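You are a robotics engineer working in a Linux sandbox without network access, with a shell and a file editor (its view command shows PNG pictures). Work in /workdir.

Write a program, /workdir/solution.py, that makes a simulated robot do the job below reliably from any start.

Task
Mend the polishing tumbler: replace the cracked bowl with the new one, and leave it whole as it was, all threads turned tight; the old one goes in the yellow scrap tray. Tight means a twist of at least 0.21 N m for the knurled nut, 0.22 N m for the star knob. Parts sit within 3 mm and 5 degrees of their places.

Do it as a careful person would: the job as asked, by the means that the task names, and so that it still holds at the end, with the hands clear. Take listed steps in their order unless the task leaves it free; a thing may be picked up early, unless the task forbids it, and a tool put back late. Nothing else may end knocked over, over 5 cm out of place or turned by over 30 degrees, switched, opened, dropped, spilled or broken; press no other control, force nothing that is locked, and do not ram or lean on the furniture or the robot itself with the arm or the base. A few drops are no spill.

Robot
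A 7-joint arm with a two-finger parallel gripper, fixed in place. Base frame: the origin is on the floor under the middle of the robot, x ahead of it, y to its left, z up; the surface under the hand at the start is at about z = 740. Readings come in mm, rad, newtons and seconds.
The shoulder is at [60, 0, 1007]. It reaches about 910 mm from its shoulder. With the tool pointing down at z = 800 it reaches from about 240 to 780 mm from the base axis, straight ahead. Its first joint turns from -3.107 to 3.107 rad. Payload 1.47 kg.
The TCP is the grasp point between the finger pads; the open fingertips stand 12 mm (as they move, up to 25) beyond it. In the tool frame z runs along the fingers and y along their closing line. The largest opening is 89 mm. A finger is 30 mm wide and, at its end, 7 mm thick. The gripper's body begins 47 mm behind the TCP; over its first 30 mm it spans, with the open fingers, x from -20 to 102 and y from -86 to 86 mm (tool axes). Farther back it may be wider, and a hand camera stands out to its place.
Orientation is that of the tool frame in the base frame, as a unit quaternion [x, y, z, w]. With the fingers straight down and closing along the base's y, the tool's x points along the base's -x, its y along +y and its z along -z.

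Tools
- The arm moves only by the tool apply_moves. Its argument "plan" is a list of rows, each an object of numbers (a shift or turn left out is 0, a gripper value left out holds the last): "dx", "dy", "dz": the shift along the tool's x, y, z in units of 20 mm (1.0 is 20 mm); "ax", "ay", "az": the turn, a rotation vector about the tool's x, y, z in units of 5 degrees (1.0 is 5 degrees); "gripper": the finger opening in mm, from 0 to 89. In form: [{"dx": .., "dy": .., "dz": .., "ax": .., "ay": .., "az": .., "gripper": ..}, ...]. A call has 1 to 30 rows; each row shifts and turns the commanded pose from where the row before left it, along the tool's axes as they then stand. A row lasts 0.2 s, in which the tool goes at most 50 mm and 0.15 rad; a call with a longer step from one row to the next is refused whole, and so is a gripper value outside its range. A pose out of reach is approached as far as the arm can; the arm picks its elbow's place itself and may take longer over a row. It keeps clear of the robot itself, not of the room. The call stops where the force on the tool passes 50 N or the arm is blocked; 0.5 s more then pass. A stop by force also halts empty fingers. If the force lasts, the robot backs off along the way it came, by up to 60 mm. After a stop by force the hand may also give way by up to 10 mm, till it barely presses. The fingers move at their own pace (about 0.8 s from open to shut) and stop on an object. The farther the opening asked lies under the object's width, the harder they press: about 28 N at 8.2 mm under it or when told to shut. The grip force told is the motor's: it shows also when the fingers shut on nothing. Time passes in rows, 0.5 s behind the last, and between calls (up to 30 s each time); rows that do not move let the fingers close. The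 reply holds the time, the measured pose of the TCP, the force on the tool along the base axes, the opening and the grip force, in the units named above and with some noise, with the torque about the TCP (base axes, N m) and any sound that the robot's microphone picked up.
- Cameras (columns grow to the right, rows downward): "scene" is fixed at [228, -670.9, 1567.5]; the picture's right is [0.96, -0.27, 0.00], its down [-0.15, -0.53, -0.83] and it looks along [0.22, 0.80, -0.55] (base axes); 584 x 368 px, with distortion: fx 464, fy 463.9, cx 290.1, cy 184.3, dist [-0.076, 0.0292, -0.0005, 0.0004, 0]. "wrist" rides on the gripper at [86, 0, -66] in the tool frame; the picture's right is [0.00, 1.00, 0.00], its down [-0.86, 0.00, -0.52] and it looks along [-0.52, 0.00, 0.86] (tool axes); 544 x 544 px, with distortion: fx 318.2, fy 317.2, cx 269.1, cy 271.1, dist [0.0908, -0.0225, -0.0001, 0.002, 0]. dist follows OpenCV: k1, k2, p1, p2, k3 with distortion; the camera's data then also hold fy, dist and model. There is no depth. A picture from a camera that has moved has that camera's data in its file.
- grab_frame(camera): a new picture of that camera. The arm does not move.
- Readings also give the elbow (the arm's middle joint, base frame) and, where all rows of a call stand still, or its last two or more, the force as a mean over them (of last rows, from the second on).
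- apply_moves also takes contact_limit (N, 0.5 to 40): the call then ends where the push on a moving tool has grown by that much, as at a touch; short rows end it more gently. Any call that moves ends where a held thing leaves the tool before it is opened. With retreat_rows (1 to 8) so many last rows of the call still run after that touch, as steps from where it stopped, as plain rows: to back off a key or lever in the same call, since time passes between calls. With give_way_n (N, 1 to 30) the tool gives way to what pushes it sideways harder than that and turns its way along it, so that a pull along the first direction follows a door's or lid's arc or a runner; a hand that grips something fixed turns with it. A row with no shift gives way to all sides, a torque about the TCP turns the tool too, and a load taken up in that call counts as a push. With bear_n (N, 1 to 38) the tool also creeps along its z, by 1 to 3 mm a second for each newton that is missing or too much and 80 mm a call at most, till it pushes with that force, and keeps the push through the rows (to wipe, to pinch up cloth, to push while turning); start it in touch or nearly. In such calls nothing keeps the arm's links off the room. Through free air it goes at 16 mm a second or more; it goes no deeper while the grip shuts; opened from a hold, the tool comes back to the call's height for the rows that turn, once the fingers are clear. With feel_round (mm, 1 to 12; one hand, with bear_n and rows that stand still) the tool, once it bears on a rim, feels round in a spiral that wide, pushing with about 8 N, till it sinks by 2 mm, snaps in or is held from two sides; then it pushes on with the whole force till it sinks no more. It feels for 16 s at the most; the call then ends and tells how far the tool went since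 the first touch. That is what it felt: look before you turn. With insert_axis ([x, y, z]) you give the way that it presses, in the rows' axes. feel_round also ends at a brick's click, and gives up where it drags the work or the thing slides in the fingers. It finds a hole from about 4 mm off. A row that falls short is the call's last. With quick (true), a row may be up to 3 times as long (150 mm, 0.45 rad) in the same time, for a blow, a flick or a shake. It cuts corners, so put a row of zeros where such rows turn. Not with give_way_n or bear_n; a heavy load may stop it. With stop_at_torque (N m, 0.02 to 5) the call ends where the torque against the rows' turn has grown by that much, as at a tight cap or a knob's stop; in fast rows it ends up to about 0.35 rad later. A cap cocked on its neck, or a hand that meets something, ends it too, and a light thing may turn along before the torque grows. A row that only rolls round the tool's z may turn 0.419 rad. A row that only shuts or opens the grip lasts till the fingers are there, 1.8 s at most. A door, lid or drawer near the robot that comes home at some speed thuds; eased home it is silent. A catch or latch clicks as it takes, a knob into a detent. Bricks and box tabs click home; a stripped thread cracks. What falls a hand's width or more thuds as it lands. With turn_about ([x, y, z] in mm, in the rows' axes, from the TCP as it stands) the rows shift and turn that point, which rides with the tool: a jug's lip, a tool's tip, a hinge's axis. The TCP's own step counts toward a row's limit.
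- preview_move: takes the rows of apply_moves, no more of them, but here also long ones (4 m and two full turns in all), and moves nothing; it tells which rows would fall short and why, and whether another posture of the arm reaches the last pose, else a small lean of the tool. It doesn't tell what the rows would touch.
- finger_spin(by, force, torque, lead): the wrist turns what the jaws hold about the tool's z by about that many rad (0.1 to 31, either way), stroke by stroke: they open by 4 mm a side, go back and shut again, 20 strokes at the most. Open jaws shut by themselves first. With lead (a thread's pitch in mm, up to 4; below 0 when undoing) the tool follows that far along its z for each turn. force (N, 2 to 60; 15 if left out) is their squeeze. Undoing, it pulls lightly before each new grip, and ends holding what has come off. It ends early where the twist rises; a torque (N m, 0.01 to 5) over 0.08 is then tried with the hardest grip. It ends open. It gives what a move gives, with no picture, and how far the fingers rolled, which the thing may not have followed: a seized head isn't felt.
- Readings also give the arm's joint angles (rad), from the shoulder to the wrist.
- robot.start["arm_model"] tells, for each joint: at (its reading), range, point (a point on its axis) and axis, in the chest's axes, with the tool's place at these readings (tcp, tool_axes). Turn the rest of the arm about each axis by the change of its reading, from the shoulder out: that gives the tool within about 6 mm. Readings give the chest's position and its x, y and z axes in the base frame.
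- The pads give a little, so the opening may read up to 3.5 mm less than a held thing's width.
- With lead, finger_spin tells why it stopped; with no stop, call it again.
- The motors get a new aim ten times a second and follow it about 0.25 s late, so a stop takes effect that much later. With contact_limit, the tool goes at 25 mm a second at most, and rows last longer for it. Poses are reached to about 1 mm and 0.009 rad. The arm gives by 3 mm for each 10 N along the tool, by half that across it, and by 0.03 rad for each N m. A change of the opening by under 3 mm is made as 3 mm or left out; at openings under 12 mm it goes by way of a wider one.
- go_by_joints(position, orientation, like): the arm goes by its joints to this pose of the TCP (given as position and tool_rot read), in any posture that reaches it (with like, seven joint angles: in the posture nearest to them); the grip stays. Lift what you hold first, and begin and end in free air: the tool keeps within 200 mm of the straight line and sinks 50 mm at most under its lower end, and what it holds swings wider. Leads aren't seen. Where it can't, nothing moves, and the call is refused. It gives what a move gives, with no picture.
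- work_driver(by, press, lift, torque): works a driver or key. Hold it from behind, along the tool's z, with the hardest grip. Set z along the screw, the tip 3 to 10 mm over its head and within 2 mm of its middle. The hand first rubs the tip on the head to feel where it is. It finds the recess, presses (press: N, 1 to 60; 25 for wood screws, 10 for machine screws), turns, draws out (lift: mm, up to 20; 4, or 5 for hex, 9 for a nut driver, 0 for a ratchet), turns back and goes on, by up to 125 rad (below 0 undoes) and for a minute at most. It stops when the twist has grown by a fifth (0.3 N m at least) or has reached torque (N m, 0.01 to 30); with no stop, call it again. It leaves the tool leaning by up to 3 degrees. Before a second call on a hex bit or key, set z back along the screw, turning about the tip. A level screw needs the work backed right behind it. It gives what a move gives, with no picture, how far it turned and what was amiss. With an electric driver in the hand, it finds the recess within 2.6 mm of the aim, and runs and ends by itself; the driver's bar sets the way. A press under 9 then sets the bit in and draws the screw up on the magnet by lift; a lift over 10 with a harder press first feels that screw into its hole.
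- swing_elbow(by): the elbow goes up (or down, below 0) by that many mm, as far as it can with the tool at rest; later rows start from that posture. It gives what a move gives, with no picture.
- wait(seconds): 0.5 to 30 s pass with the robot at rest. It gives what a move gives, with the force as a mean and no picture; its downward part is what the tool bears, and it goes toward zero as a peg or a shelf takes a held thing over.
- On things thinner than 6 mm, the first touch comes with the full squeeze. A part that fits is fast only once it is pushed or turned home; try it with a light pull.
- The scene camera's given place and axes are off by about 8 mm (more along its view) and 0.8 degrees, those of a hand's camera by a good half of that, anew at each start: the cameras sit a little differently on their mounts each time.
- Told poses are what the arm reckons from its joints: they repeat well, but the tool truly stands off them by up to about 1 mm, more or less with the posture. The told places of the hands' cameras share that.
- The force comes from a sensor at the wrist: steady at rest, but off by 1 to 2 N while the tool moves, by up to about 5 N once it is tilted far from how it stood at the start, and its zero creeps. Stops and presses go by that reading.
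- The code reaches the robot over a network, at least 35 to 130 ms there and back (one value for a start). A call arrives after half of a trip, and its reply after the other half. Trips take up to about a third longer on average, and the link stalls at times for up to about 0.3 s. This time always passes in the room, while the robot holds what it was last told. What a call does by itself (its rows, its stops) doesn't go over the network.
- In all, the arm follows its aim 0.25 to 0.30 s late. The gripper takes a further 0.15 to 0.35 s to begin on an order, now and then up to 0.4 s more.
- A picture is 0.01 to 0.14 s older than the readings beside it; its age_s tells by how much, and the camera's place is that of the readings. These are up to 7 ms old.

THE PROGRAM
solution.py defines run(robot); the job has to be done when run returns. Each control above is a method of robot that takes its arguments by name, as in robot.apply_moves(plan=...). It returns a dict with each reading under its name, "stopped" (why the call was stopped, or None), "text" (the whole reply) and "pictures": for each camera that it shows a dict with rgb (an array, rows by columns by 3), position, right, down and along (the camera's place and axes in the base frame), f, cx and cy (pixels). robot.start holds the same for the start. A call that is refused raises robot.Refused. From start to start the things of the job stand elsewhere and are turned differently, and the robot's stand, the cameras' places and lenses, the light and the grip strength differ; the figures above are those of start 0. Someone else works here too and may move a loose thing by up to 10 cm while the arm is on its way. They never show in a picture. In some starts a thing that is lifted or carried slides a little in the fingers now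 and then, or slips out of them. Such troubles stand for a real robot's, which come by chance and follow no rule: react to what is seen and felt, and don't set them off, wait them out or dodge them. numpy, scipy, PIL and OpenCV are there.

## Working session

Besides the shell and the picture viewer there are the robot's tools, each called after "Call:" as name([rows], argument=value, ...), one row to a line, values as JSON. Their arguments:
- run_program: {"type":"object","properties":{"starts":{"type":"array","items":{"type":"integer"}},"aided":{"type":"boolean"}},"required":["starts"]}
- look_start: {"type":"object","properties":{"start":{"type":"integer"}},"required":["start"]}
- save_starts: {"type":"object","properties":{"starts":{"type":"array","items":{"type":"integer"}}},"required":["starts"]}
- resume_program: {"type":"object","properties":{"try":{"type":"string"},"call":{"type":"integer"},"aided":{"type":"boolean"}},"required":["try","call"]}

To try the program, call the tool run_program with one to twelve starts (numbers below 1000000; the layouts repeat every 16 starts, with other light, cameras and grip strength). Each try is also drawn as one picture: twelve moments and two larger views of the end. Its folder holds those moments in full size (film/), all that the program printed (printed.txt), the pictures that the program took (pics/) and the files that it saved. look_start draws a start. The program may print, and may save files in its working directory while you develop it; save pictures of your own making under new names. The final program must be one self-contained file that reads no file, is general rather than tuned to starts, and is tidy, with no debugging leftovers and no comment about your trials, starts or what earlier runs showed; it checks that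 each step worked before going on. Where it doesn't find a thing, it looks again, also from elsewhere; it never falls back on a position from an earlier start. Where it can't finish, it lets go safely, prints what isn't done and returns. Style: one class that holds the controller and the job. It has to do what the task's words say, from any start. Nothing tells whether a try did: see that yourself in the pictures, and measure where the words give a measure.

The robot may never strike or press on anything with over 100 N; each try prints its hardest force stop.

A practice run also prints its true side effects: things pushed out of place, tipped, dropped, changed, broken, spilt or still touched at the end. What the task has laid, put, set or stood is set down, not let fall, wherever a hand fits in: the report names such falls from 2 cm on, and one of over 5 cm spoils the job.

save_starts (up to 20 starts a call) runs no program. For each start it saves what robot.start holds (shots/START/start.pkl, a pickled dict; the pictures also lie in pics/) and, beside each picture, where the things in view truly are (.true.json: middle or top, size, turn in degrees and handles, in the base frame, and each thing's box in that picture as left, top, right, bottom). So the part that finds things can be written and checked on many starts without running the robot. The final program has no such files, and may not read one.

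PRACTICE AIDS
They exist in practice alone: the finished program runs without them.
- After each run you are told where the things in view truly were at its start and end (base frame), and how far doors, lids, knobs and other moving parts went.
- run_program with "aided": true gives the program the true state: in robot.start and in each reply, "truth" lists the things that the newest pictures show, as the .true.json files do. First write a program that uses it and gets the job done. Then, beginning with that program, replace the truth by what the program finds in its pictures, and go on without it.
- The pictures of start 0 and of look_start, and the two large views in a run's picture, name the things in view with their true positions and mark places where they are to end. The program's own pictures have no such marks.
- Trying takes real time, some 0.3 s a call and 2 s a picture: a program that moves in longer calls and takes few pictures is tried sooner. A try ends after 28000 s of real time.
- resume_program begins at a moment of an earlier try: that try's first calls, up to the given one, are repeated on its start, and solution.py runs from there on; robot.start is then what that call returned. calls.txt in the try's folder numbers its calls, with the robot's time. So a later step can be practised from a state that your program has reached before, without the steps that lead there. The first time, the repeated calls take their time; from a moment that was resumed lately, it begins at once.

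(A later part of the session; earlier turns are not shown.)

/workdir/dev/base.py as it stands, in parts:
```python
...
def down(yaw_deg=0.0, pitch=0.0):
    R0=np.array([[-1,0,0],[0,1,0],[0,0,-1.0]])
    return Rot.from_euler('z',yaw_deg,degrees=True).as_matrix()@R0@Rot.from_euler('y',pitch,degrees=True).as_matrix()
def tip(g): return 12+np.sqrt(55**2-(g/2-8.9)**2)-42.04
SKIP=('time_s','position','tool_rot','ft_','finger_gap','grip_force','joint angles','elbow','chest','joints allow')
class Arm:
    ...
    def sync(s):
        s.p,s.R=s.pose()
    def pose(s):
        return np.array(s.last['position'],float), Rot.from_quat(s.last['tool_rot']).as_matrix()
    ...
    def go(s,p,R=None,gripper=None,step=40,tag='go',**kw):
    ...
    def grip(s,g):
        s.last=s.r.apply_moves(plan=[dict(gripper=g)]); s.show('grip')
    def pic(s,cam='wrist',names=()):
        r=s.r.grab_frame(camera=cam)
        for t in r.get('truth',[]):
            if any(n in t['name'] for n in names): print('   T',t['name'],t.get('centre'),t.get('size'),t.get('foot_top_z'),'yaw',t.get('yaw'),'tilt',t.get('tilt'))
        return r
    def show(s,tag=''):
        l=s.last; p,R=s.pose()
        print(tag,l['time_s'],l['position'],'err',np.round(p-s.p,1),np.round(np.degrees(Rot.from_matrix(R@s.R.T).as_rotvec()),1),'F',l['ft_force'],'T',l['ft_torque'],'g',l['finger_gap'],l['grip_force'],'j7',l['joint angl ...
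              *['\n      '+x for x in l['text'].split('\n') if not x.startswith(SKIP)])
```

Call:
run_program(starts=[0], aided=true)

```text
start 0: the program ran to its end; ended at 235 s after 22 calls; force stops 0; side effects: tumbler knob is still touched; picture: runs/004_start0/film.png
truly, at the start (base frame, mm): tumbler base middle [509.0, 336.0, 843.0], turned -91.0 degrees; new bowl middle [489.0, 541.0, 775.0], turned -52.0 degrees; tumbler lid middle [509.0, 336.0, 907.0], turned -91.0 degrees; red fibre washer middle [509.0, 336.0, 928.0], turned -91.0 degrees; star knob middle [509.0, 336.0, 941.0], turned -91.0 degrees; cracked bowl middle [509.0, 336.0, 860.0], turned -91.0 degrees; yellow scrap tray top [560.0, 126.0, 744.0], turned 92.0 degrees; ribbed washer rest middle [388.0, 110.0, 746.0], turned -90.0 degrees
truly, at the end (base frame, mm): tumbler base middle [509.0, 336.0, 843.0], turned -91.0 degrees; new bowl middle [489.0, 541.0, 775.0], turned -52.0 degrees; tumbler lid middle [509.0, 336.0, 907.0], turned -91.0 degrees; red fibre washer middle [509.0, 336.0, 928.0], turned -91.0 degrees; star knob middle [508.0, 336.0, 953.0], turned 66.0 degrees; cracked bowl middle [509.0, 336.0, 860.0], turned -91.0 degrees; yellow scrap tray top [560.0, 126.0, 744.0], turned 92.0 degrees; yellow scrap tray middle [560.0, 126.0, 752.0], turned -88.0 degrees; tumbler leaflet middle [799.0, 307.0, 873.0], turned -86.0 degrees; ribbed washer rest middle [388.0, 110.0, 746.0], turned -90.0 degrees; bore cleaner bottle middle [622.0, 724.0, 790.0], turned -90.0 degrees
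.4] [0.1 0.1 0.2] F [-0.2, 0.1, 0.0] T [-0.02, -0.02, 0.0] g 88.7 0.0 j7 -0.08 
go 11.6 [400.3, 199.7, 1049.9] err [ 0.3 -0.3 -0.1] [-0.1  0.1  0.3] F [-0.1, 0.5, 0.0] T [-0.07, -0.01, 0.0] g 88.7 0.0 j7 -0.843 
go 14.4 [509.7, 336.5, 1019.8] err [ 0.7  0.5 -0.2] [ 0.2 -0.2  0.1] F [-0.1, 0.1, 0.0] T [-0.02, -0.01, 0.0] g 88.7 0.1 j7 -0.066 
go 15.2 [509.8, 335.8, 999.2] err [ 0.8 -0.2 -0.8] [ 0.2 -0.2  0.1] F [0.1, 0.3, 0.2] T [-0.05, 0.02, 0.0] g 88.7 0.1 j7 -0.068 
go 17.7 [400.2, 201.0, 1048.9] err [ 0.2  1.  -1.1] [0.3 0.2 0.3] F [-0.3, 0.3, 0.3] T [-0.04, -0.05, 0.0] g 88.7 0.1 j7 -0.836 
go 19.5 [510.2, 336.9, 1019.9] err [ 1.2  0.9 -0.1] [ 0.1  0.  -0. ] F [0.4, 0.0, 0.1] T [-0.02, 0.04, 0.01] g 88.7 0.0 j7 -0.072 
go 20.4 [509.1, 337.0, 999.1] err [ 0.1  1.  -0.9] [ 0.1  0.1 -0. ] F [0.1, 0.3, 0.0] T [-0.04, 0.01, 0.01] g 88.7 0.0 j7 -0.072 
go 22.2 [509.3, 336.5, 957.4] err [ 0.3  0.5 -0.1] [ 0.1  0.1 -0. ] F [-0.1, 0.1, 0.2] T [-0.01, -0.02, 0.01] g 54.7 0.0 j7 -0.073 
grip 24.0 [509.2, 336.7, 957.6] err [0.2 0.7 0.1] [ 0.3  0.2 -0. ] F [1.3, 2.8, 0.0] T [-0.06, 0.0, -0.01] g 37.1 16.8 j7 -0.075  
      mean force: [0.42, 1.55, 0.14]
finger_spin 87.2 [508.5, 336.1, 959.9] err [-0.5  0.1  2.4] [  0.4   0.7 160.6] F [0.0, 0.5, 0.2] T [-0.06, 0.02, 0.0] g 54.7 0.0 j7 -2.735  
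      mean force: [-0.03, 0.36, 0.02] 
      fingers rolled: -12.235 
      strokes: 6
   T star knob [509.0, 336.0, 943.0] [38.0, 38.0, 20.0] [933.0, 953.0] yaw -113.0 tilt 0
finger_spin 152.1 [508.2, 335.8, 962.1] err [-0.3 -0.3  2.2] [ 0.6 -0.6  0.2] F [-0.2, 0.2, 0.0] T [-0.03, -0.01, 0.01] g 54.7 0.1 j7 -2.716  
      mean force: [-0.25, 0.17, -0.13] 
      fingers rolled: -12.566 
      strokes: 5
   T star knob [509.0, 336.0, 945.0] [38.0, 38.0, 20.0] [935.0, 955.0] yaw -114.0 tilt 0
finger_spin 217.1 [507.6, 335.6, 964.3] err [-0.6 -0.2  2.2] [-0.7  0.7  0.5] F [0.1, 0.2, -0.4] T [-0.04, 0.03, 0.01] g 54.7 0.1 j7 -2.709  
      mean force: [-0.05, 0.2, -0.32] 
      fingers rolled: -12.566 
      strokes: 5
   T star knob [509.0, 336.0, 947.0] [38.0, 38.0, 20.0] [937.0, 957.0] yaw -114.0 tilt 0
finger_spin 235.3 [507.7, 336.4, 970.4] err [0.1 0.8 6.1] [-0.1  0.1 -0.1] F [-0.1, 0.0, -0.3] T [-0.01, -0.03, 0.01] g 36.4 28.0 j7 -2.709 it has come off its thread and is still held 
      fingers rolled: -3.142 
      strokes: 2 
      stopped: it has come off its thread and is still held
   T star knob [508.0, 336.0, 953.0] [38.0, 38.0, 20.0] [942.0, 963.0] yaw 66.0 tilt 1
```

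```bash
cd /workdir; ls -la --time-style=full-iso runs/004_start0 runs/004_start0/pics | head -30; cat runs/004_start0/calls.txt | tail -12; python3 -c "
import cv2, numpy as np, glob
f=sorted(glob.glob('runs/004_start0/pics/*wrist.png'))[1:]
ims=[cv2.imread(x) for x in f]
cv2.imwrite('pics/b.png',np.vstack([np.hstack(ims[:3]),np.hstack(ims[3:6])]))
"
```

```text
runs/004_start0:
total 1132
drwxr-xr-x 4 agent agent    4096 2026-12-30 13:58:02.792736647 +0000 .
drwxr-xr-x 5 agent agent    4096 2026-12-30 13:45:27.320700530 +0000 ..
-rw-r--r-- 1 agent agent     471 1970-01-01 00:00:00.000000000 +0000 calls.txt
drwxr-xr-x 2 agent agent    4096 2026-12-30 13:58:02.784736646 +0000 film
-rw-r--r-- 1 agent agent 1130332 1970-01-01 00:00:00.000000000 +0000 film.png
drwxr-xr-x 2 agent agent    4096 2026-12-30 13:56:52.956038724 +0000 pics
-rw-r--r-- 1 agent agent    2923 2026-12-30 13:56:52.968733309 +0000 printed.txt
-rw-r--r-- 1 agent agent    3061 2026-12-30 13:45:27.328316141 +0000 solution.py

runs/004_start0/pics:
total 2992
drwxr-xr-x 2 agent agent   4096 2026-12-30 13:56:52.956038724 +0000 .
drwxr-xr-x 4 agent agent   4096 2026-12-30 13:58:02.792736647 +0000 ..
-rw-r--r-- 1 agent agent    273 1970-01-01 00:00:00.000000000 +0000 000_scene.json
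-rw-r--r-- 1 agent agent 252749 1970-01-01 00:00:00.000000000 +0000 000_scene.png
-rw-r--r-- 1 agent agent    273 1970-01-01 00:00:00.000000000 +0000 000_wrist.json
-rw-r--r-- 1 agent agent 389478 1970-01-01 00:00:00.000000000 +0000 000_wrist.png
-rw-r--r-- 1 agent agent    279 1970-01-01 00:00:00.000000000 +0000 015_wrist.json
-rw-r--r-- 1 agent agent 386727 1970-01-01 00:00:00.000000000 +0000 015_wrist.png
-rw-r--r-- 1 agent agent    277 1970-01-01 00:00:00.000000000 +0000 018_wrist.json
-rw-r--r-- 1 agent agent 385413 1970-01-01 00:00:00.000000000 +0000 018_wrist.png
-rw-r--r-- 1 agent agent    275 1970-01-01 00:00:00.000000000 +0000 021_wrist.json
-rw-r--r-- 1 agent agent 396184 1970-01-01 00:00:00.000000000 +0000 021_wrist.png
-rw-r--r-- 1 agent agent    272 1970-01-01 00:00:00.000000000 +0000 024_wrist.json
-rw-r--r-- 1 agent agent 395994 1970-01-01 00:00:00.000000000 +0000 024_wrist.png
-rw-r--r-- 1 agent agent    273 1970-01-01 00:00:00.000000000 +0000 027_wrist.json
-rw-r--r-- 1 agent agent 397868 1970-01-01 00:00:00.000000000 +0000 027_wrist.png
-rw-r--r-- 1 agent agent    274 1970-01-01 00:00:00.000000000 +0000 030_wrist.json
11 22.2 s apply_moves
12 22.2 s grab_frame
13 24.0 s apply_moves
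14 24.0 s grab_frame
15 87.2 s finger_spin
16 87.2 s grab_frame
17 152.1 s finger_spin
18 152.1 s grab_frame
19 217.1 s finger_spin
20 217.1 s grab_frame
21 235.3 s finger_spin
22 235.4 s grab_frame
```

View /workdir/pics/b.png

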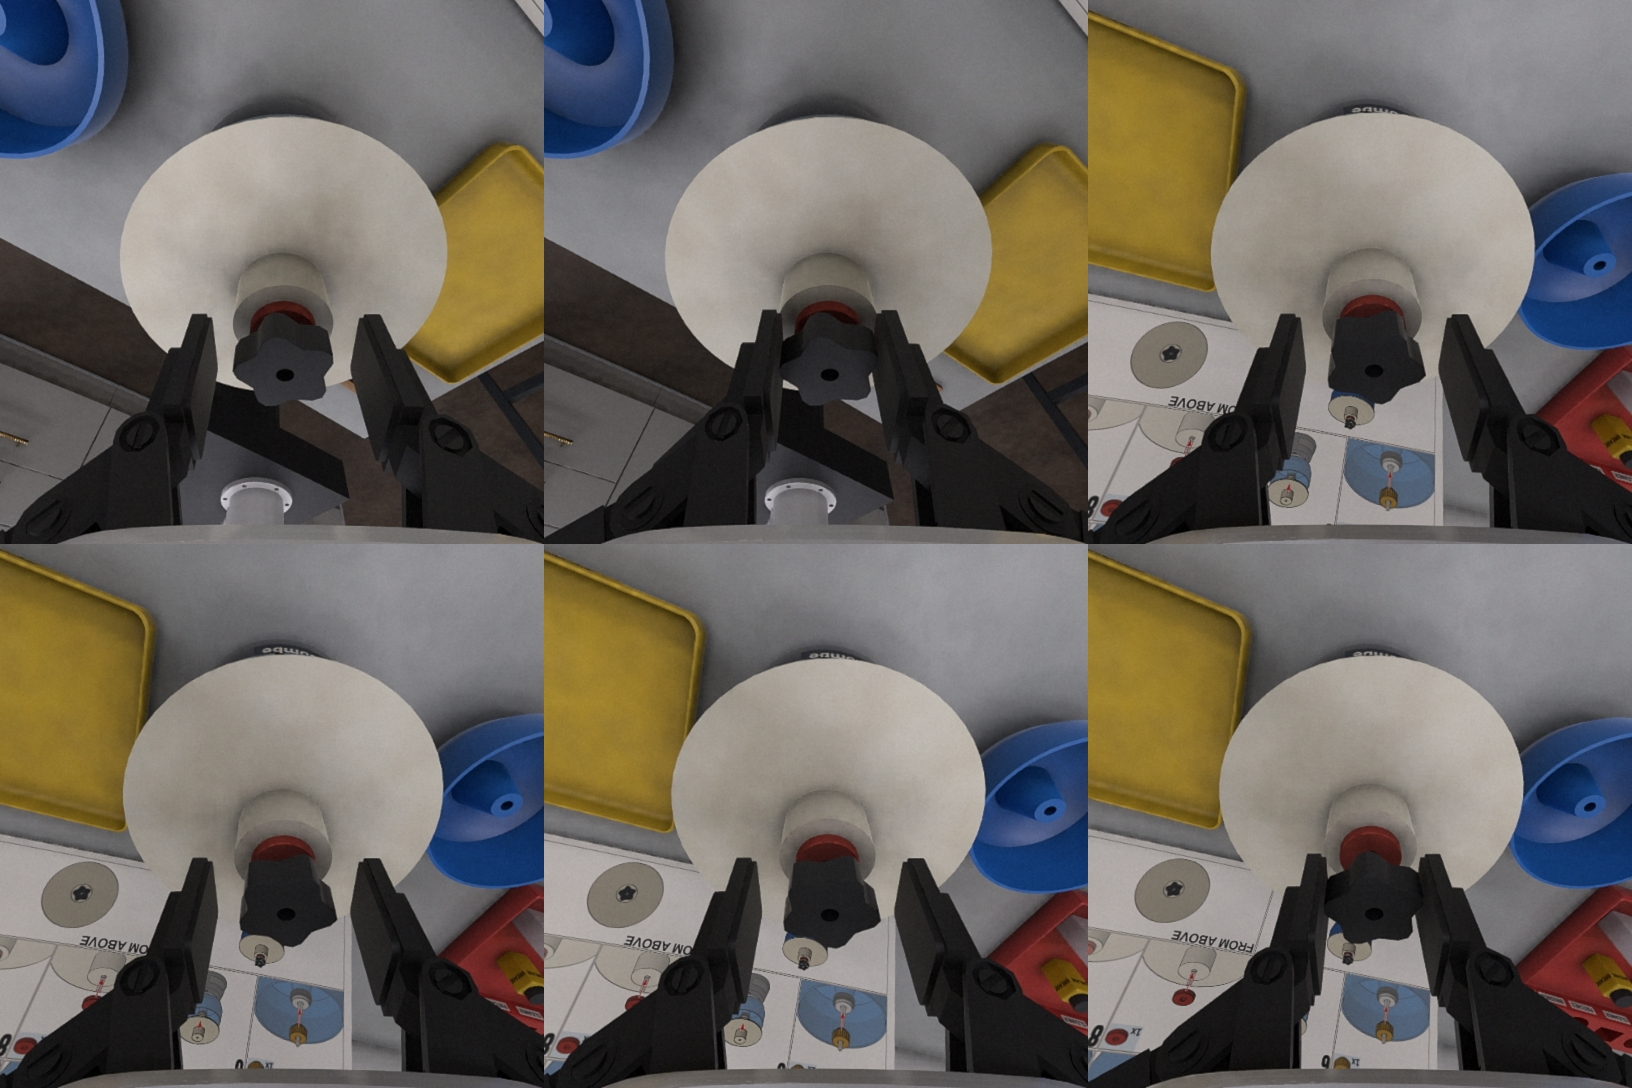

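```bash
cd /workdir; cat >> dev/base.py <<'EOF'
    def roll(s,ang,per=0.4):
        n=int(np.ceil(abs(ang)/per-1e-9)); s.R=s.R@Rot.from_rotvec([0,0,ang]).as_matrix()
        return [dict(az=float(np.degrees(ang/n)/5)) for _ in range(n)]
    def lift(s,d):
        s.p=s.p-s.R[:,2]*d
        return [dict(dz=float(-d/20))]
    def run(s,rows,tag='run',**kw):
        s.last=s.r.apply_moves(plan=rows,**kw); s.show(tag)
        if s.last['stopped']: s.sync()
        return s.last
    def j7(s): return s.last['joint angles'][6]
    def radial(s,p,j7=0.0):
        return down(np.degrees(np.arctan2(p[1],p[0]-60)-np.pi-j7))
    def unscrew(s,op,cl,n=14):
        s.run(s.roll(2.2-s.j7()),'wind')
        s.grip(cl)
        s.run(s.roll(-0.4,0.1),'break')
        rows=s.roll(-4.0)+s.lift(2.2)
        for i in range(n):
            r=s.run(rows,'stroke%d'%i)
            if r['ft_force'][2]>-2.0 and i>1: return True
            rows=[dict(gripper=op)]+s.lift(-1.5)+s.roll(4.4)+[dict(gripper=cl)]+s.roll(-4.4)+s.lift(2.2)
EOF
cat dev/base.py > solution.py; cat >> solution.py <<'EOF'
def run(robot):
    a=Arm(robot)
    C=np.array([509,336.0])
    Y=a.radial(C,0)
    a.go([*C,1020],Y,gripper=48)
    a.go([*C,957.5],Y)
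    a.unscrew(46,26)
    a.pic(names=['knob'])
    a.run(a.roll(-a.j7()))
    a.go([*C,990],step=8)
    a.pic(names=['knob','washer','base'])
    a.go([340,200,990])
    a.go([340,200,775])
    a.go([340,200,755],contact_limit=4)
    a.grip(50)
    a.go([340,200,830]); a.pic(names=['knob'])
    a.go([340,200,1000])
    a.go([*C,1000],Y); a.pic(names=['washer'])
    a.go([*C,960],Y,gripper=28)
    a.go([*C,940],Y,contact_limit=3)
    z=a.pose()[0][2]
    a.go([*C,z+1.5]); a.grip(42); a.pic(); a.grip(20); a.pic()
    a.go([*C,990],step=8); a.pic(names=['washer'])
    a.go([388,60,990],down(-90)); a.go([388,60,790]); a.pic(names=['washer'])
    a.go([388,60,770],contact_limit=3); a.grip(42); a.go([388,60,830]); a.pic(names=['washer'])
    a.go([388,60,1000]); a.go([*C,1000],Y,gripper=60)
    a.go([*C,927]); a.pic(); a.grip(30); a.pic(names=['lid'])
    a.go([*C,1000],step=10); a.pic(names=['lid'])
    a.go([345,380,1000]); a.go([345,380,790]); a.go([345,380,765],contact_limit=4); a.grip(60); a.go([345,380,870]); a.pic(names=['lid'])
    a.go([345,380,1020]); a.go([*C,1020],gripper=89); a.pic(names=[''])
    a.go([*C,975]); a.pic()
    a.go([*(C-60*C/np.linalg.norm(C)),985]); a.pic()
    a.pic('scene')
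EOF
```

```text
(no output)
```

Call:
run_program(starts=[0], aided=true)

```text
start 0: the program ran to its end; ended at 81 s after 59 calls; force stops 2, the hardest at 98 N; side effects: none; picture: runs/005_start0/film.png
truly, at the start (base frame, mm): tumbler base middle [509.0, 336.0, 843.0], turned -91.0 degrees; new bowl middle [489.0, 541.0, 775.0], turned -52.0 degrees; tumbler lid middle [509.0, 336.0, 907.0], turned -91.0 degrees; red fibre washer middle [509.0, 336.0, 928.0], turned -91.0 degrees; star knob middle [509.0, 336.0, 941.0], turned -91.0 degrees; cracked bowl middle [509.0, 336.0, 860.0], turned -91.0 degrees; yellow scrap tray top [560.0, 126.0, 744.0], turned 92.0 degrees; ribbed washer rest middle [388.0, 110.0, 746.0], turned -90.0 degrees
truly, at the end (base frame, mm): tumbler base middle [337.0, 212.0, 849.0], turned -108.0 degrees; new bowl middle [489.0, 541.0, 775.0], turned -52.0 degrees; tumbler lid middle [327.0, 215.0, 912.0], turned -97.0 degrees; red fibre washer middle [324.0, 215.0, 933.0], turned -99.0 degrees; star knob middle [323.0, 215.0, 948.0], turned -165.0 degrees; cracked bowl middle [334.0, 213.0, 866.0], turned -108.0 degrees; yellow scrap tray top [560.0, 126.0, 744.0], turned 92.0 degrees; yellow scrap tray middle [560.0, 126.0, 752.0], turned -88.0 degrees; ribbed washer rest middle [389.0, 109.0, 746.0], turned -90.0 degrees; tumbler leaflet middle [799.0, 307.0, 873.0], turned -86.0 degrees
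0.3 0.2] [-0.  -0.  -0.1] F [0.1, 0.5, 0.6] T [-0.06, 0.03, 0.0] g 29.6 0.1 j7 0.325 stopped in row 1: the force on the tool changed by as much as was asked; the commanded pose now lies on the row's line, as far along as the tool got 
      stops so far: 2, the hardest at 98 N 
      stopped in row 1: the force on the tool changed by as much as was asked; the commanded pose now lies on the row's line, as far along as the tool got
grip 74.2 [345.9, 380.3, 765.2] err [-0.1  0.   0. ] [0. 0. 0.] F [-0.1, 0.3, 0.4] T [-0.05, 0.0, 0.01] g 59.5 0.2 j7 0.325  
      mean force: [0.03, 0.3, 0.32] 
      stops so far: 2, the hardest at 98 N
go 75.3 [344.7, 379.2, 869.7] err [-0.3 -0.8 -0.3] [ 0.  -0.1  0. ] F [0.1, 0.3, 0.0] T [-0.04, 0.03, 0.0] g 59.5 0.1 j7 0.3  
      stops so far: 2, the hardest at 98 N
   T tumbler lid [327.0, 215.0, 912.0] [156.0, 156.0, 36.0] [881.0, 943.0] yaw -97.0 tilt 8
go 76.8 [344.7, 379.3, 1019.9] err [-0.3 -0.7 -0.1] [ 0.  -0.1  0. ] F [0.0, 0.2, -0.2] T [-0.03, 0.02, -0.01] g 59.5 0.2 j7 0.283  
      stops so far: 2, the hardest at 98 N
go 78.5 [508.7, 335.6, 1020.2] err [-0.3 -0.4  0.2] [0. 0. 0.] F [0.2, 0.3, -0.3] T [-0.04, 0.04, 0.0] g 88.7 0.1 j7 0.0  
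      stops so far: 2, the hardest at 98 N
   T tumbler base [337.0, 212.0, 849.0] [148.0, 148.0, 206.0] [736.0, 962.0] yaw -108.0 tilt 8
   T new bowl [489.0, 541.0, 775.0] [151.0, 151.0, 70.0] [740.0, 810.0] yaw -52.0 tilt 0
   T tumbler lid [327.0, 215.0, 912.0] [156.0, 156.0, 36.0] [881.0, 943.0] yaw -97.0 tilt 8
   T red fibre washer [324.0, 215.0, 933.0] [28.0, 28.0, 6.0] [928.0, 938.0] yaw -99.0 tilt 8
   T star knob [323.0, 215.0, 948.0] [38.0, 38.0, 20.0] [934.0, 961.0] yaw -165.0 tilt 9
   T cracked bowl [334.0, 213.0, 866.0] [151.0, 151.0, 70.0] [819.0, 912.0] yaw -108.0 tilt 8
   T yellow scrap tray None [190.0, 190.0] None yaw 92.0 tilt None
   T tumbler leaflet [799.0, 307.0, 873.0] [420.0, 193.0, 265.0] [740.0, 1005.0] yaw -86.0 tilt 0
   T yellow scrap tray [560.0, 126.0, 752.0] [200.0, 200.0, 25.0] [740.0, 765.0] yaw -88.0 tilt 0
   T ribbed washer rest [389.0, 109.0, 746.0] [140.0, 44.0, 13.0] [740.0, 753.0] yaw -90.0 tilt 0
go 79.5 [509.2, 336.3, 975.0] err [0.2 0.3 0. ] [ 0.  -0.1  0. ] F [0.5, 0.2, 0.2] T [-0.02, 0.08, 0.01] g 88.7 0.0 j7 0.002  
      stops so far: 2, the hardest at 98 N
go 80.6 [458.0, 302.5, 983.8] err [-0.9 -0.4 -1.2] [ 0.2 -0.2  0. ] F [0.0, 0.5, 0.1] T [-0.08, 0.03, 0.0] g 88.7 0.1 j7 0.009  
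      stops so far: 2, the hardest at 98 N
```

```bash
cd /workdir; cut -c1-200 runs/005_start0/printed.txt | grep -v 'mean force' | head -60
```

```text
go 4.6 [509.3, 336.2, 1020.1] err [0.3 0.2 0.1] [-0.1 -0.1  0. ] F [-0.2, 0.4, 0.4] T [-0.06, -0.03, 0.0] g 48.3 0.0 j7 -0.016 
go 5.5 [509.6, 335.9, 957.9] err [ 0.6 -0.1  0.4] [-0.1 -0.1  0. ] F [-0.2, 0.3, 0.4] T [-0.04, -0.03, 0.0] g 48.3 0.0 j7 -0.016 
wind 7.3 [509.3, 335.6, 957.6] err [ 0.3 -0.4  0.1] [ 0.2 -0.  -0.2] F [-0.1, 0.1, -0.1] T [-0.02, 0.0, 0.0] g 48.3 0.1 j7 2.133 
grip 8.5 [508.2, 336.2, 956.8] err [-0.8  0.2 -0.7] [ 0.1  0.1 -0.2] F [-2.6, 0.4, 0.8] T [-0.07, 0.06, 0.0] g 38.1 27.9 j7 2.133  
break 9.9 [508.1, 336.2, 956.9] err [-0.9  0.2 -0.6] [ 0.1  0.1 -0.3] F [-2.9, -0.6, 0.9] T [-0.02, -0.04, -0.1] g 38.1 27.6 j7 1.749 
stroke0 12.7 [508.7, 335.7, 957.7] err [-0.3 -0.3 -2. ] [ 0.   0.1 -0. ] F [-2.7, 0.9, -2.9] T [0.01, -0.07, -0.03] g 38.1 27.8 j7 -2.145 
stroke1 20.1 [508.4, 335.9, 959.1] err [-0.6 -0.1 -1.3] [0.  0.  0.2] F [-2.5, 0.3, -0.6] T [-0.05, -0.02, -0.01] g 37.1 27.4 j7 -2.154 
stroke2 27.0 [507.9, 336.1, 959.4] err [-1.1  0.1 -1.7] [-0.1  0.1  0.2] F [-2.6, -0.1, -1.3] T [0.03, -0.02, 0.03] g 37.7 27.5 j7 -2.149 
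   T star knob [509.0, 336.0, 943.0] [38.0, 38.0, 20.0] [933.0, 953.0] yaw -54.0 tilt 0
run 28.9 [508.8, 336.3, 959.1] err [-0.2  0.3 -2. ] [ 0.1  0.  -0.2] F [-2.9, 0.8, -4.4] T [0.0, -0.04, 0.04] g 37.7 28.2 j7 -0.056 
go 31.2 [509.2, 335.7, 990.6] err [ 0.2 -0.3  0.6] [-0.4  0.6  0.1] F [0.1, 0.4, -22.1] T [-0.02, -0.02, 0.01] g 37.7 27.9 j7 -0.058 
   T tumbler base [509.0, 335.0, 874.0] [148.0, 148.0, 206.0] [771.0, 977.0] yaw -91.0 tilt 0
   T red fibre washer [509.0, 335.0, 959.0] [28.0, 28.0, 6.0] [956.0, 962.0] yaw -91.0 tilt 0
   T star knob [509.0, 335.0, 974.0] [38.0, 38.0, 20.0] [964.0, 984.0] yaw -178.0 tilt 0
   T ribbed washer rest [388.0, 110.0, 746.0] [140.0, 44.0, 13.0] [740.0, 753.0] yaw -90.0 tilt 0
go 33.9 [339.4, 199.8, 989.3] err [-0.6 -0.2 -0.7] [-0.2  0.3  0.1] F [0.1, 0.2, -22.1] T [0.01, -0.05, 0.0] g 37.1 28.1 j7 -0.017 
go 35.1 [349.9, 220.8, 965.3] err [  9.9  20.8 190.3] [ 1.5 -2.9  0.6] F [-0.4, 2.9, -9.4] T [-0.23, -0.35, -0.01] g 36.7 27.7 j7 -0.003 stopped in row 4: the force on the tool passed its limit at 98 
      stops so far: 1, the hardest at 98 N 
      stopped in row 4: the force on the tool passed its limit at 98 N (the readings are from after the stop); the commanded pose is now the measured one
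go 36.1 [349.6, 219.8, 965.4] err [  9.6  19.8 210.4] [ 0.3 -0.4  0.1] F [-0.6, 0.8, -16.4] T [0.01, -0.09, -0.01] g 36.7 27.2 j7 -0.005 stopped in row 1: the force on the tool changed by as much as w
      stops so far: 1, the hardest at 98 N 
      stopped in row 1: the force on the tool changed by as much as was asked; the commanded pose now lies on the row's line, as far along as the tool got
grip 37.7 [349.9, 222.3, 967.5] err [0.3 2.5 2.1] [ 0.3 -0.5  0. ] F [-2.5, 4.3, -3.1] T [-0.08, -0.01, -0.03] g 50.3 2.0 j7 0.0  
      stops so far: 1, the hardest at 98 N
go 38.9 [352.3, 223.8, 935.0] err [ 12.3  23.8 105. ] [ 1.5 -0.7  0.3] F [-1.2, 2.6, 1.1] T [-0.03, 0.03, 0.01] g 50.0 1.5 j7 -0.021 stopped in row 3: the force on the tool passed its limit at 50 N (t
      stops so far: 2, the hardest at 98 N 
      stopped in row 3: the force on the tool passed its limit at 50 N (the readings are from after the stop); the commanded pose is now the measured one
   T star knob [357.0, 236.0, 948.0] [38.0, 38.0, 20.0] [935.0, 961.0] yaw 173.0 tilt 8
go 40.8 [337.7, 196.7, 993.3] err [-2.3 -3.3 -6.7] [-0.5  0.6 -0. ] F [0.4, 0.5, 0.3] T [-0.07, 0.07, 0.01] g 53.7 0.1 j7 -0.047  
      stops so far: 2, the hardest at 98 N
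go 42.5 [509.3, 335.6, 1001.6] err [ 0.3 -0.4  1.6] [ 0.4 -0.2 -0.1] F [0.2, 0.3, 0.9] T [-0.04, 0.03, 0.01] g 54.1 0.0 j7 -0.012  
      stops so far: 2, the hardest at 98 N
   T red fibre washer [324.0, 215.0, 933.0] [28.0, 28.0, 6.0] [928.0, 938.0] yaw -95.0 tilt 9
   T ribbed washer rest [389.0, 109.0, 746.0] [140.0, 44.0, 13.0] [740.0, 753.0] yaw -90.0 tilt 0
go 43.9 [509.5, 335.8, 960.6] err [ 0.5 -0.2  0.6] [ 0.4 -0.1 -0.1] F [0.0, 0.3, -0.2] T [-0.05, 0.0, 0.0] g 27.5 0.1 j7 -0.014  
      stops so far: 2, the hardest at 98 N
go 46.1 [509.5, 335.7, 941.8] err [ 0.5 -0.3  1.8] [ 0.4 -0.1 -0.1] F [0.0, 0.2, 0.1] T [-0.03, 0.01, 0.01] g 27.5 0.1 j7 -0.014  
      stops so far: 2, the hardest at 98 N
go 46.9 [509.5, 335.2, 945.0] err [ 0.5 -0.8  1.7] [ 0.4 -0.1 -0.1] F [0.0, 0.4, -0.1] T [-0.05, 0.0, 0.0] g 27.5 0.1 j7 -0.014  
      stops so far: 2, the hardest at 98 N
grip 48.0 [509.5, 335.2, 945.0] err [ 0.5 -0.8  1.7] [ 0.4 -0.1 -0.1] F [0.0, 0.3, 0.0] T [-0.03, 0.0, 0.0] g 41.5 0.0 j7 -0.014  
      stops so far: 2, the hardest at 98 N
grip 49.5 [509.5, 335.2, 945.0] err [ 0.5 -0.8  1.7] [ 0.4 -0.1 -0.1] F [0.0, 0.2, -0.1] T [-0.02, 0.0, 0.01] g 19.7 0.0 j7 -0.014  
      stops so far: 2, the hardest at 98 N
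go 51.3 [509.8, 335.6, 991.9] err [ 0.8 -0.4  1.9] [ 0.4 -0.1 -0.1] F [-0.1, -0.1, -0.2] T [0.02, -0.01, 0.0] g 19.7 0.0 j7 -0.012  
      stops so far: 2, the hardest at 98 N
   T red fibre washer [324.0, 215.0, 933.0] [28.0, 28.0, 6.0] [928.0, 938.0] yaw -95.0 tilt 9
   T ribbed washer rest [389.0, 109.0, 746.0] [140.0, 44.0, 13.0] [740.0, 753.0] yaw -90.0 tilt 0
go 53.7 [387.4, 60.0, 991.0] err [-0.6  0.   1. ] [ 0.2 -0.1 -0.2] F [0.2, 0.6, -0.1] T [-0.06, 0.03, 0.01] g 19.7 0.0 j7 -1.239  
      stops so far: 2, the hardest at 98 N
go 55.3 [391.9, 58.1, 795.7] err [ 3.9 -1.9  5.7] [ 2.4  0.5 -1.5] F [6.1, -4.5, 5.8] T [1.02, 0.61, -0.58] g 19.7 0.0 j7 -1.4  
      stops so far: 2, the hardest at 98 N
   T red fibre washer [324.0, 215.0, 933.0] [28.0, 28.0, 6.0] [928.0, 938.0] yaw -96.0 tilt 9
   T ribbed washer rest [389.0, 109.0, 746.0] [140.0, 44.0, 13.0] [740.0, 753.0] yaw -90.0 tilt 0
go 56.5 [392.6, 58.0, 791.3] err [ 4.6 -2.  21.3] [ 0.6  0.  -0.6] F [0.6, -0.7, 0.1] T [0.06, 0.06, -0.05] g 19.7 0.0 j7 -1.429 stopped in row 1: the force on the tool changed by as much as was asked
      stops so far: 2, the hardest at 98 N 
      stopped in row 1: the force on the tool changed by as much as was asked; the commanded pose now lies on the row's line, as far along as the tool got
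grip 57.9 [392.9, 57.9, 791.8] err [ 0.3 -0.1  0.5] [-0.4  0.1  0. ] F [0.4, -0.5, 0.8] T [0.1, 0.04, -0.05] g 41.5 0.1 j7 -1.417  
      stops so far: 2, the hardest at 98 N
go 58.6 [387.9, 59.4, 830.6] err [-0.1 -0.6  0.6] [-0.5 -0.2  0.1] F [0.9, -0.9, 0.0] T [0.09, 0.12, -0.05] g 41.5 0.1 j7 -1.326  
```

```bash
cd /workdir; python3 - <<'EOF'
s=open('dev/base.py').read()
s=s[:s.index('    def unscrew')]+'''    def unscrew(s,op,cl,n=14):
        s.run(s.roll(2.2-s.j7()),'wind')
        s.grip(cl)
        s.run(s.roll(-0.4,0.1),'break')
        rows=s.roll(-4.0)+s.lift(4.2)+[{}]
        for i in range(n):
            r=s.run(rows,'stroke%d'%i)
            if r['ft_force'][2]>-2.0 and i>1: return True
            rows=s.lift(-3.5)+[dict(gripper=op)]+s.roll(4.4)+[dict(gripper=cl)]+s.roll(-4.4)+s.lift(4.2)+[{}]
        raise RuntimeError('not off')
    def raise_(s,z,lim=8):
        r=s.go([*s.p[:2],z],contact_limit=lim,tag='raise')
        if r['stopped'] or r['ft_force'][2]<-8: raise RuntimeError('stuck')
'''
s=s.replace("'chest','joints allow')","'chest','joints allow','mean force','stops so far','stopped')").replace("l['stopped'] or ''","(l['stopped'] or '')[:70]")
open('dev/base.py','w').write(s)
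EOF
cat dev/base.py > solution.py; cat >> solution.py <<'EOF'
def run(robot):
    a=Arm(robot)
    C=np.array([509,336.0])
    Y=a.radial(C,0)
    a.go([*C,1020],Y,gripper=48)
    a.go([*C,957.5],Y)
    a.unscrew(46,26)
    a.pic(names=['knob'])
    a.raise_(990)
    a.run(a.roll(-a.j7()))
    a.pic(names=['knob','washer','base'])
    a.go([320,220,990])
    a.go([320,220,780])
    a.go([320,220,755],contact_limit=4)
    a.grip(50)
    a.go([320,220,830]); a.pic(names=['knob'])
    a.go([320,220,1000])
    a.go([*C,1000],Y); a.pic(names=['washer'])
    a.go([*C,960],Y,gripper=32)
    a.go([*C,940],Y,contact_limit=3)
    z=a.pose()[0][2]
    a.go([*C,z+1.0]); a.grip(42); a.pic(); a.grip(20); a.pic()
    a.raise_(990); a.pic(names=['washer'])
    a.go([388,60,990],down(-90)); a.go([388,60,795]); a.pic(names=['washer'])
    a.go([388,60,770],contact_limit=3); a.grip(42); a.go([388,60,830]); a.pic(names=['washer'])
    a.go([388,60,1000]); a.go([*C,1000],Y,gripper=60)
    a.go([*C,927]); a.pic(); a.grip(30); a.pic(names=['lid'])
    a.raise_(1000); a.pic(names=['lid'])
    a.go([345,380,1000],a.radial([345,380],1.57)); a.go([345,380,795]); a.go([345,380,765],contact_limit=4); a.grip(60); a.go([345,380,870]); a.pic(names=['lid'])
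    a.go([345,380,1020]); a.go([*C,1020],Y,gripper=89); a.pic(names=[''])
    a.go([*C,975]); a.pic()
    a.go([*(C+60*C/np.linalg.norm(C)),985]); a.pic()
    a.pic('scene')
EOF
```

```text
(no output)
```

Call:
run_program(starts=[0], aided=true)

```text
start 0: the program ran to its end; ended at 127 s after 65 calls; force stops 0; side effects: none; picture: runs/006_start0/film.png
truly, at the start (base frame, mm): tumbler base middle [509.0, 336.0, 843.0], turned -91.0 degrees; new bowl middle [489.0, 541.0, 775.0], turned -52.0 degrees; tumbler lid middle [509.0, 336.0, 907.0], turned -91.0 degrees; red fibre washer middle [509.0, 336.0, 928.0], turned -91.0 degrees; star knob middle [509.0, 336.0, 941.0], turned -91.0 degrees; cracked bowl middle [509.0, 336.0, 860.0], turned -91.0 degrees; yellow scrap tray top [560.0, 126.0, 744.0], turned 92.0 degrees; ribbed washer rest middle [388.0, 110.0, 746.0], turned -90.0 degrees
truly, at the end (base frame, mm): tumbler base middle [509.0, 336.0, 843.0], turned -91.0 degrees; new bowl middle [489.0, 541.0, 775.0], turned -52.0 degrees; rubber cushion middle [509.0, 336.0, 875.0], turned -90.0 degrees; thick steel washer middle [509.0, 336.0, 881.0], turned -90.0 degrees; tumbler lid middle [345.0, 380.0, 758.0], turned -166.0 degrees; red fibre washer middle [387.0, 60.0, 756.0], turned -44.0 degrees; knurled nut middle [509.0, 336.0, 892.0], turned -91.0 degrees; star knob middle [321.0, 220.0, 750.0], turned -104.0 degrees; cracked bowl middle [509.0, 336.0, 860.0], turned -90.0 degrees; yellow scrap tray top [560.0, 126.0, 744.0], turned 92.0 degrees; tumbler leaflet middle [799.0, 307.0, 873.0], turned -86.0 degrees; yellow scrap tray middle [560.0, 126.0, 752.0], turned -88.0 degrees; ribbed washer rest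 middle [388.0, 110.0, 746.0], turned -90.0 degrees; bore cleaner bottle middle [622.0, 724.0, 790.0], turned -90.0 degrees
r [-0.2 -0.9  1. ] [0.  0.  0.2] F [-0.2, 0.3, -0.2] T [-0.04, -0.01, 0.0] g 42.5 28.0 j7 1.564 
go 117.5 [343.8, 379.0, 794.5] err [-1.2 -1.  -0.5] [-0.  -0.5 -0. ] F [-3.9, 0.0, 0.3] T [-0.04, -0.41, -0.27] g 42.5 28.0 j7 1.614 
go 118.6 [343.8, 379.7, 789.5] err [-1.2 -0.3 24.5] [ 0.1 -0.7 -0.4] F [-2.2, 0.0, -2.0] T [0.05, -0.06, -0.15] g 42.5 28.1 j7 1.62 stopped in row 1: the force on the tool changed by as much as was aske
grip 120.0 [343.7, 379.4, 789.9] err [-0.1 -0.3  0.4] [-0.1  0.4  0.1] F [-3.8, -0.3, -1.0] T [0.07, -0.21, -0.26] g 59.5 0.1 j7 1.614 
go 121.2 [347.8, 379.6, 871.4] err [ 2.8 -0.4  1.4] [-0.2  0.5  0.5] F [0.3, 0.4, 0.1] T [-0.06, 0.05, 0.0] g 59.5 0.1 j7 1.58 
   T tumbler lid [345.0, 380.0, 758.0] [156.0, 156.0, 36.0] [740.0, 776.0] yaw -166.0 tilt 0
go 122.6 [349.5, 379.5, 1020.3] err [ 4.5 -0.5  0.3] [-0.3  0.6  0.5] F [-0.1, 0.4, -0.6] T [-0.06, 0.0, 0.0] g 59.5 0.1 j7 1.56 
go 125.2 [509.0, 335.9, 1019.4] err [ 0.  -0.1 -0.6] [ 0.3  0.1 -0.1] F [0.1, 0.1, -0.1] T [-0.03, 0.03, 0.0] g 88.7 0.1 j7 0.012 
   T tumbler base [509.0, 336.0, 843.0] [148.0, 148.0, 206.0] [740.0, 946.0] yaw -91.0 tilt 0
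   T new bowl [489.0, 541.0, 775.0] [151.0, 151.0, 70.0] [740.0, 810.0] yaw -52.0 tilt 0
   T rubber cushion [509.0, 336.0, 875.0] [36.0, 36.0, 8.0] [871.0, 879.0] yaw -90.0 tilt 0
   T thick steel washer [509.0, 336.0, 881.0] [29.0, 29.0, 5.0] [879.0, 884.0] yaw -90.0 tilt 0
   T tumbler lid [345.0, 380.0, 758.0] [156.0, 156.0, 36.0] [740.0, 776.0] yaw -166.0 tilt 0
   T red fibre washer [387.0, 60.0, 756.0] [28.0, 28.0, 6.0] [753.0, 759.0] yaw -44.0 tilt 0
   T knurled nut [509.0, 336.0, 892.0] [28.0, 28.0, 16.0] [884.0, 900.0] yaw -91.0 tilt 0
   T star knob [321.0, 220.0, 750.0] [38.0, 38.0, 20.0] [740.0, 760.0] yaw -104.0 tilt 0
   T cracked bowl [509.0, 336.0, 860.0] [151.0, 151.0, 70.0] [825.0, 895.0] yaw -90.0 tilt 0
   T yellow scrap tray None [190.0, 190.0] None yaw 92.0 tilt None
   T tumbler leaflet [799.0, 307.0, 873.0] [420.0, 193.0, 265.0] [740.0, 1005.0] yaw -86.0 tilt 0
   T yellow scrap tray [560.0, 126.0, 752.0] [200.0, 200.0, 25.0] [740.0, 765.0] yaw -88.0 tilt 0
   T ribbed washer rest [388.0, 110.0, 746.0] [140.0, 44.0, 13.0] [740.0, 753.0] yaw -90.0 tilt 0
go 126.3 [509.1, 336.3, 974.7] err [ 0.1  0.3 -0.3] [ 0.3  0.1 -0.1] F [0.0, 0.6, 0.3] T [-0.08, 0.0, 0.01] g 88.7 0.1 j7 0.014 
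go 127.3 [558.8, 369.0, 985.1] err [-0.3 -0.1  0.1] [ 0.2  0.2 -0.1] F [0.1, 0.5, 0.4] T [-0.06, 0.02, 0.0] g 88.7 0.1 j7 0.014
```

```bash
cd /workdir; cut -c1-190 runs/006_start0/printed.txt | head -50
```

```text
go 4.6 [509.7, 336.4, 1019.6] err [ 0.7  0.4 -0.4] [-0.1  0.2 -0.2] F [0.1, 0.2, 0.2] T [-0.03, 0.02, 0.01] g 48.3 0.0 j7 -0.014 
go 5.6 [509.3, 336.1, 957.3] err [ 0.3  0.1 -0.2] [-0.1  0.2 -0.1] F [-0.3, 0.2, 0.3] T [-0.03, -0.03, 0.01] g 48.3 0.0 j7 -0.016 
wind 7.4 [509.2, 335.6, 957.0] err [ 0.2 -0.4 -0.5] [ 0.   0.2 -0.2] F [0.4, 0.4, 0.3] T [-0.05, 0.05, 0.01] g 48.3 0.1 j7 2.133 
grip 8.8 [508.2, 335.8, 957.4] err [-0.8 -0.2 -0.1] [ 0.1  0.2 -0.2] F [-2.5, -0.6, 1.0] T [-0.04, 0.09, 0.0] g 38.1 27.8 j7 2.131 
break 10.2 [508.3, 335.8, 957.5] err [-0.7 -0.2  0. ] [ 0.   0.3 -0.2] F [-2.5, 0.2, 0.6] T [-0.08, 0.01, -0.11] g 38.1 28.0 j7 1.745 
stroke0 13.2 [508.1, 336.0, 958.4] err [-0.9  0.  -3.3] [ 0.1 -0.   0.1] F [-2.0, 1.3, -4.9] T [0.02, -0.05, -0.03] g 38.1 27.8 j7 -2.147 
stroke1 20.4 [508.6, 335.8, 959.1] err [-0.4 -0.2 -3.3] [-0.2  0.  -0.4] F [1.0, 1.9, -6.1] T [-0.05, -0.03, 0.03] g 36.7 27.6 j7 -2.145 
stroke2 27.7 [508.3, 335.9, 959.5] err [-0.7 -0.1 -3.6] [-0.1  0.1  0.1] F [-2.1, 1.4, -5.6] T [0.04, -0.03, 0.04] g 37.7 28.1 j7 -2.145 
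stroke3 34.9 [508.5, 335.8, 959.9] err [-0.5 -0.2 -3.9] [-0.1  0.4 -0. ] F [-1.7, 2.0, -8.0] T [0.0, -0.03, 0.04] g 37.7 28.0 j7 -2.154 
stroke4 42.3 [508.2, 335.8, 960.9] err [-0.8 -0.2 -3.6] [ 0.1 -0.   0.1] F [-2.3, 1.0, -4.9] T [0.05, -0.05, 0.04] g 37.1 26.5 j7 -2.149 
stroke5 49.7 [508.1, 336.2, 962.0] err [-0.9  0.2 -3.2] [-0.1  0.1 -0.1] F [-1.9, 1.1, -5.7] T [0.04, 0.01, 0.03] g 38.1 28.1 j7 -2.14 
stroke6 57.1 [508.0, 336.0, 962.6] err [-1.   0.  -3.3] [-0.1  0.  -0. ] F [-2.2, 1.0, -5.5] T [-0.01, 0.01, 0.01] g 36.7 27.7 j7 -2.147 
stroke7 64.5 [508.4, 336.2, 963.2] err [-0.6  0.2 -3.4] [-0.1  0.1 -0.2] F [-2.2, 1.1, -5.5] T [0.04, -0.03, 0.02] g 37.7 28.0 j7 -2.138 
stroke8 71.6 [509.2, 336.0, 966.8] err [ 0.2  0.  -0.5] [ 0.1  0.1 -0. ] F [-0.4, 0.4, -0.3] T [-0.03, 0.03, 0.0] g 37.7 27.6 j7 -2.15 
   T star knob [509.0, 336.0, 950.0] [38.0, 38.0, 20.0] [940.0, 960.0] yaw 19.0 tilt 0
raise 73.2 [508.9, 335.7, 989.8] err [-0.1 -0.3 -0.2] [ 0.1 -0.  -0.1] F [0.0, 0.1, -0.3] T [-0.01, 0.01, 0.0] g 37.7 28.0 j7 -2.15 
run 74.9 [509.1, 336.2, 989.6] err [ 0.1  0.2 -0.4] [ 0.   0.  -0.1] F [0.2, 0.1, -0.2] T [-0.01, 0.03, 0.0] g 37.7 27.9 j7 -0.04 
   T tumbler base [509.0, 336.0, 843.0] [148.0, 148.0, 206.0] [740.0, 946.0] yaw -91.0 tilt 0
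   T red fibre washer [509.0, 336.0, 928.0] [28.0, 28.0, 6.0] [925.0, 931.0] yaw -91.0 tilt 0
   T star knob [510.0, 336.0, 973.0] [38.0, 38.0, 20.0] [963.0, 983.0] yaw -104.0 tilt 0
   T ribbed washer rest [388.0, 110.0, 746.0] [140.0, 44.0, 13.0] [740.0, 753.0] yaw -90.0 tilt 0
go 76.8 [319.7, 219.5, 989.1] err [-0.3 -0.5 -0.9] [0. 0. 0.] F [0.2, 0.4, -0.1] T [-0.06, 0.04, 0.0] g 37.7 28.4 j7 0.042 
go 78.5 [319.7, 219.7, 779.7] err [-0.3 -0.3 -0.3] [0. 0. 0.] F [0.3, 0.3, -0.1] T [-0.04, 0.06, 0.01] g 37.7 28.0 j7 0.026 
go 80.0 [320.5, 220.5, 766.3] err [ 0.5  0.5 11.3] [0. 0. 0.] F [0.2, 0.7, 0.0] T [-0.08, 0.03, 0.0] g 37.7 28.2 j7 0.024 stopped in row 1: the force on the tool changed by as much as was as
grip 81.2 [320.4, 220.4, 766.3] err [-0.1 -0.1  0. ] [0. 0. 0.] F [0.0, 0.7, 0.1] T [-0.09, 0.02, 0.01] g 50.3 0.0 j7 0.024 
go 82.3 [319.1, 219.4, 830.2] err [-0.9 -0.6  0.2] [ 0.  -0.1 -0. ] F [0.1, 0.3, 0.0] T [-0.04, 0.03, 0.0] g 50.3 0.1 j7 0.03 
   T star knob [321.0, 220.0, 750.0] [38.0, 38.0, 20.0] [740.0, 760.0] yaw -104.0 tilt 0
go 84.0 [318.5, 218.8, 1000.2] err [-1.5 -1.2  0.2] [ 0.  -0.1 -0. ] F [0.3, 0.3, -0.3] T [-0.04, 0.05, 0.0] g 50.3 0.0 j7 0.024 
go 86.5 [508.7, 334.9, 1001.1] err [-0.3 -1.1  1.1] [ 0.  -0.1  0. ] F [0.2, 0.4, -0.1] T [-0.05, 0.04, 0.0] g 50.3 0.1 j7 -0.002 
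   T red fibre washer [509.0, 336.0, 928.0] [28.0, 28.0, 6.0] [925.0, 931.0] yaw -91.0 tilt 0
   T ribbed washer rest [388.0, 110.0, 746.0] [140.0, 44.0, 13.0] [740.0, 753.0] yaw -90.0 tilt 0
go 88.7 [508.4, 335.2, 960.2] err [-0.6 -0.8  0.2] [ 0.1 -0.2  0. ] F [0.3, 0.3, 0.3] T [-0.04, 0.06, 0.0] g 32.3 0.1 j7 0.0 
go 90.1 [508.5, 335.0, 949.7] err [-0.5 -1.   9.7] [ 0.  -0.1  0. ] F [-0.1, 0.0, 0.8] T [-0.05, 0.05, 0.01] g 32.3 0.1 j7 -0.002 stopped in row 1: the force on the tool changed by as much a
go 90.8 [508.5, 336.1, 950.7] err [-0.5  0.1  0. ] [0. 0. 0.] F [-0.1, 0.5, 0.1] T [-0.06, 0.0, 0.0] g 32.3 0.0 j7 0.0 
grip 92.0 [509.5, 335.9, 950.8] err [ 0.5 -0.1  0.1] [0. 0. 0.] F [-0.2, 0.4, 0.0] T [-0.04, -0.02, 0.0] g 42.5 0.0 j7 -0.002 
grip 93.5 [509.5, 335.8, 950.9] err [ 0.5 -0.2  0.2] [0. 0. 0.] F [-0.3, 0.2, 0.0] T [-0.03, -0.02, 0.0] g 27.5 21.0 j7 -0.002 
raise 95.7 [509.4, 335.6, 990.6] err [ 0.4 -0.4  0.6] [0. 0. 0.] F [0.0, 0.3, 0.2] T [-0.03, 0.02, 0.0] g 27.5 21.6 j7 0.0 
   T red fibre washer [509.0, 335.0, 968.0] [28.0, 28.0, 6.0] [965.0, 971.0] yaw -94.0 tilt 0
   T ribbed washer rest [388.0, 110.0, 746.0] [140.0, 44.0, 13.0] [740.0, 753.0] yaw -90.0 tilt 0
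go 97.9 [387.3, 60.1, 989.9] err [-0.7  0.1 -0.1] [ 0.1  0.1 -0. ] F [0.1, 0.4, -0.2] T [-0.05, 0.03, 0.0] g 27.5 21.7 j7 -1.283 
go 99.5 [386.9, 60.1, 794.9] err [-1.1  0.1 -0.1] [ 0.1  0.1 -0.2] F [0.1, 0.5, 0.1] T [-0.06, 0.04, -0.01] g 27.5 21.8 j7 -1.347 
   T red fibre washer [387.0, 59.0, 772.0] [28.0, 28.0, 6.0] [769.0, 775.0] yaw -40.0 tilt 0
   T ribbed washer rest [388.0, 110.0, 746.0] [140.0, 44.0, 13.0] [740.0, 753.0] yaw -90.0 tilt 0
go 101.1 [386.8, 61.0, 778.0] err [-1.2  1.   8. ] [ 0.1  0.1 -0.2] F [0.0, 0.4, 0.1] T [-0.05, 0.01, 0.0] g 27.2 21.3 j7 -1.372 stopped in row 1: the force on the tool changed by as much as
grip 102.3 [387.0, 60.8, 777.9] err [ 0.2 -0.2 -0.1] [0. 0. 0.] F [0.0, 0.3, 0.2] T [-0.04, 0.02, 0.0] g 41.5 0.1 j7 -1.372 
go 103.3 [388.2, 59.5, 830.9] err [ 0.2 -0.5  0.9] [ 0.1 -0.1 -0. ] F [-0.4, 0.4, 0.4] T [-0.05, -0.06, 0.0] g 41.5 0.1 j7 -1.319 
   T red fibre washer [387.0, 60.0, 756.0] [28.0, 28.0, 6.0] [753.0, 759.0] yaw -44.0 tilt 0
   T ribbed washer rest [388.0, 110.0, 746.0] [140.0, 44.0, 13.0] [740.0, 753.0] yaw -90.0 tilt 0
go 104.9 [388.3, 59.0, 1000.3] err [ 0.3 -1.   0.3] [0. 0. 0.] F [-0.1, 0.3, -0.2] T [-0.04, 0.01, 0.0] g 41.5 0.1 j7 -1.292 
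go 107.1 [510.0, 336.5, 1001.1] err [1.  0.5 1.1] [ 0.  -0.1 -0.1] F [0.2, 0.4, 0.5] T [-0.04, 0.05, 0.0] g 59.5 0.0 j7 0.016 
```

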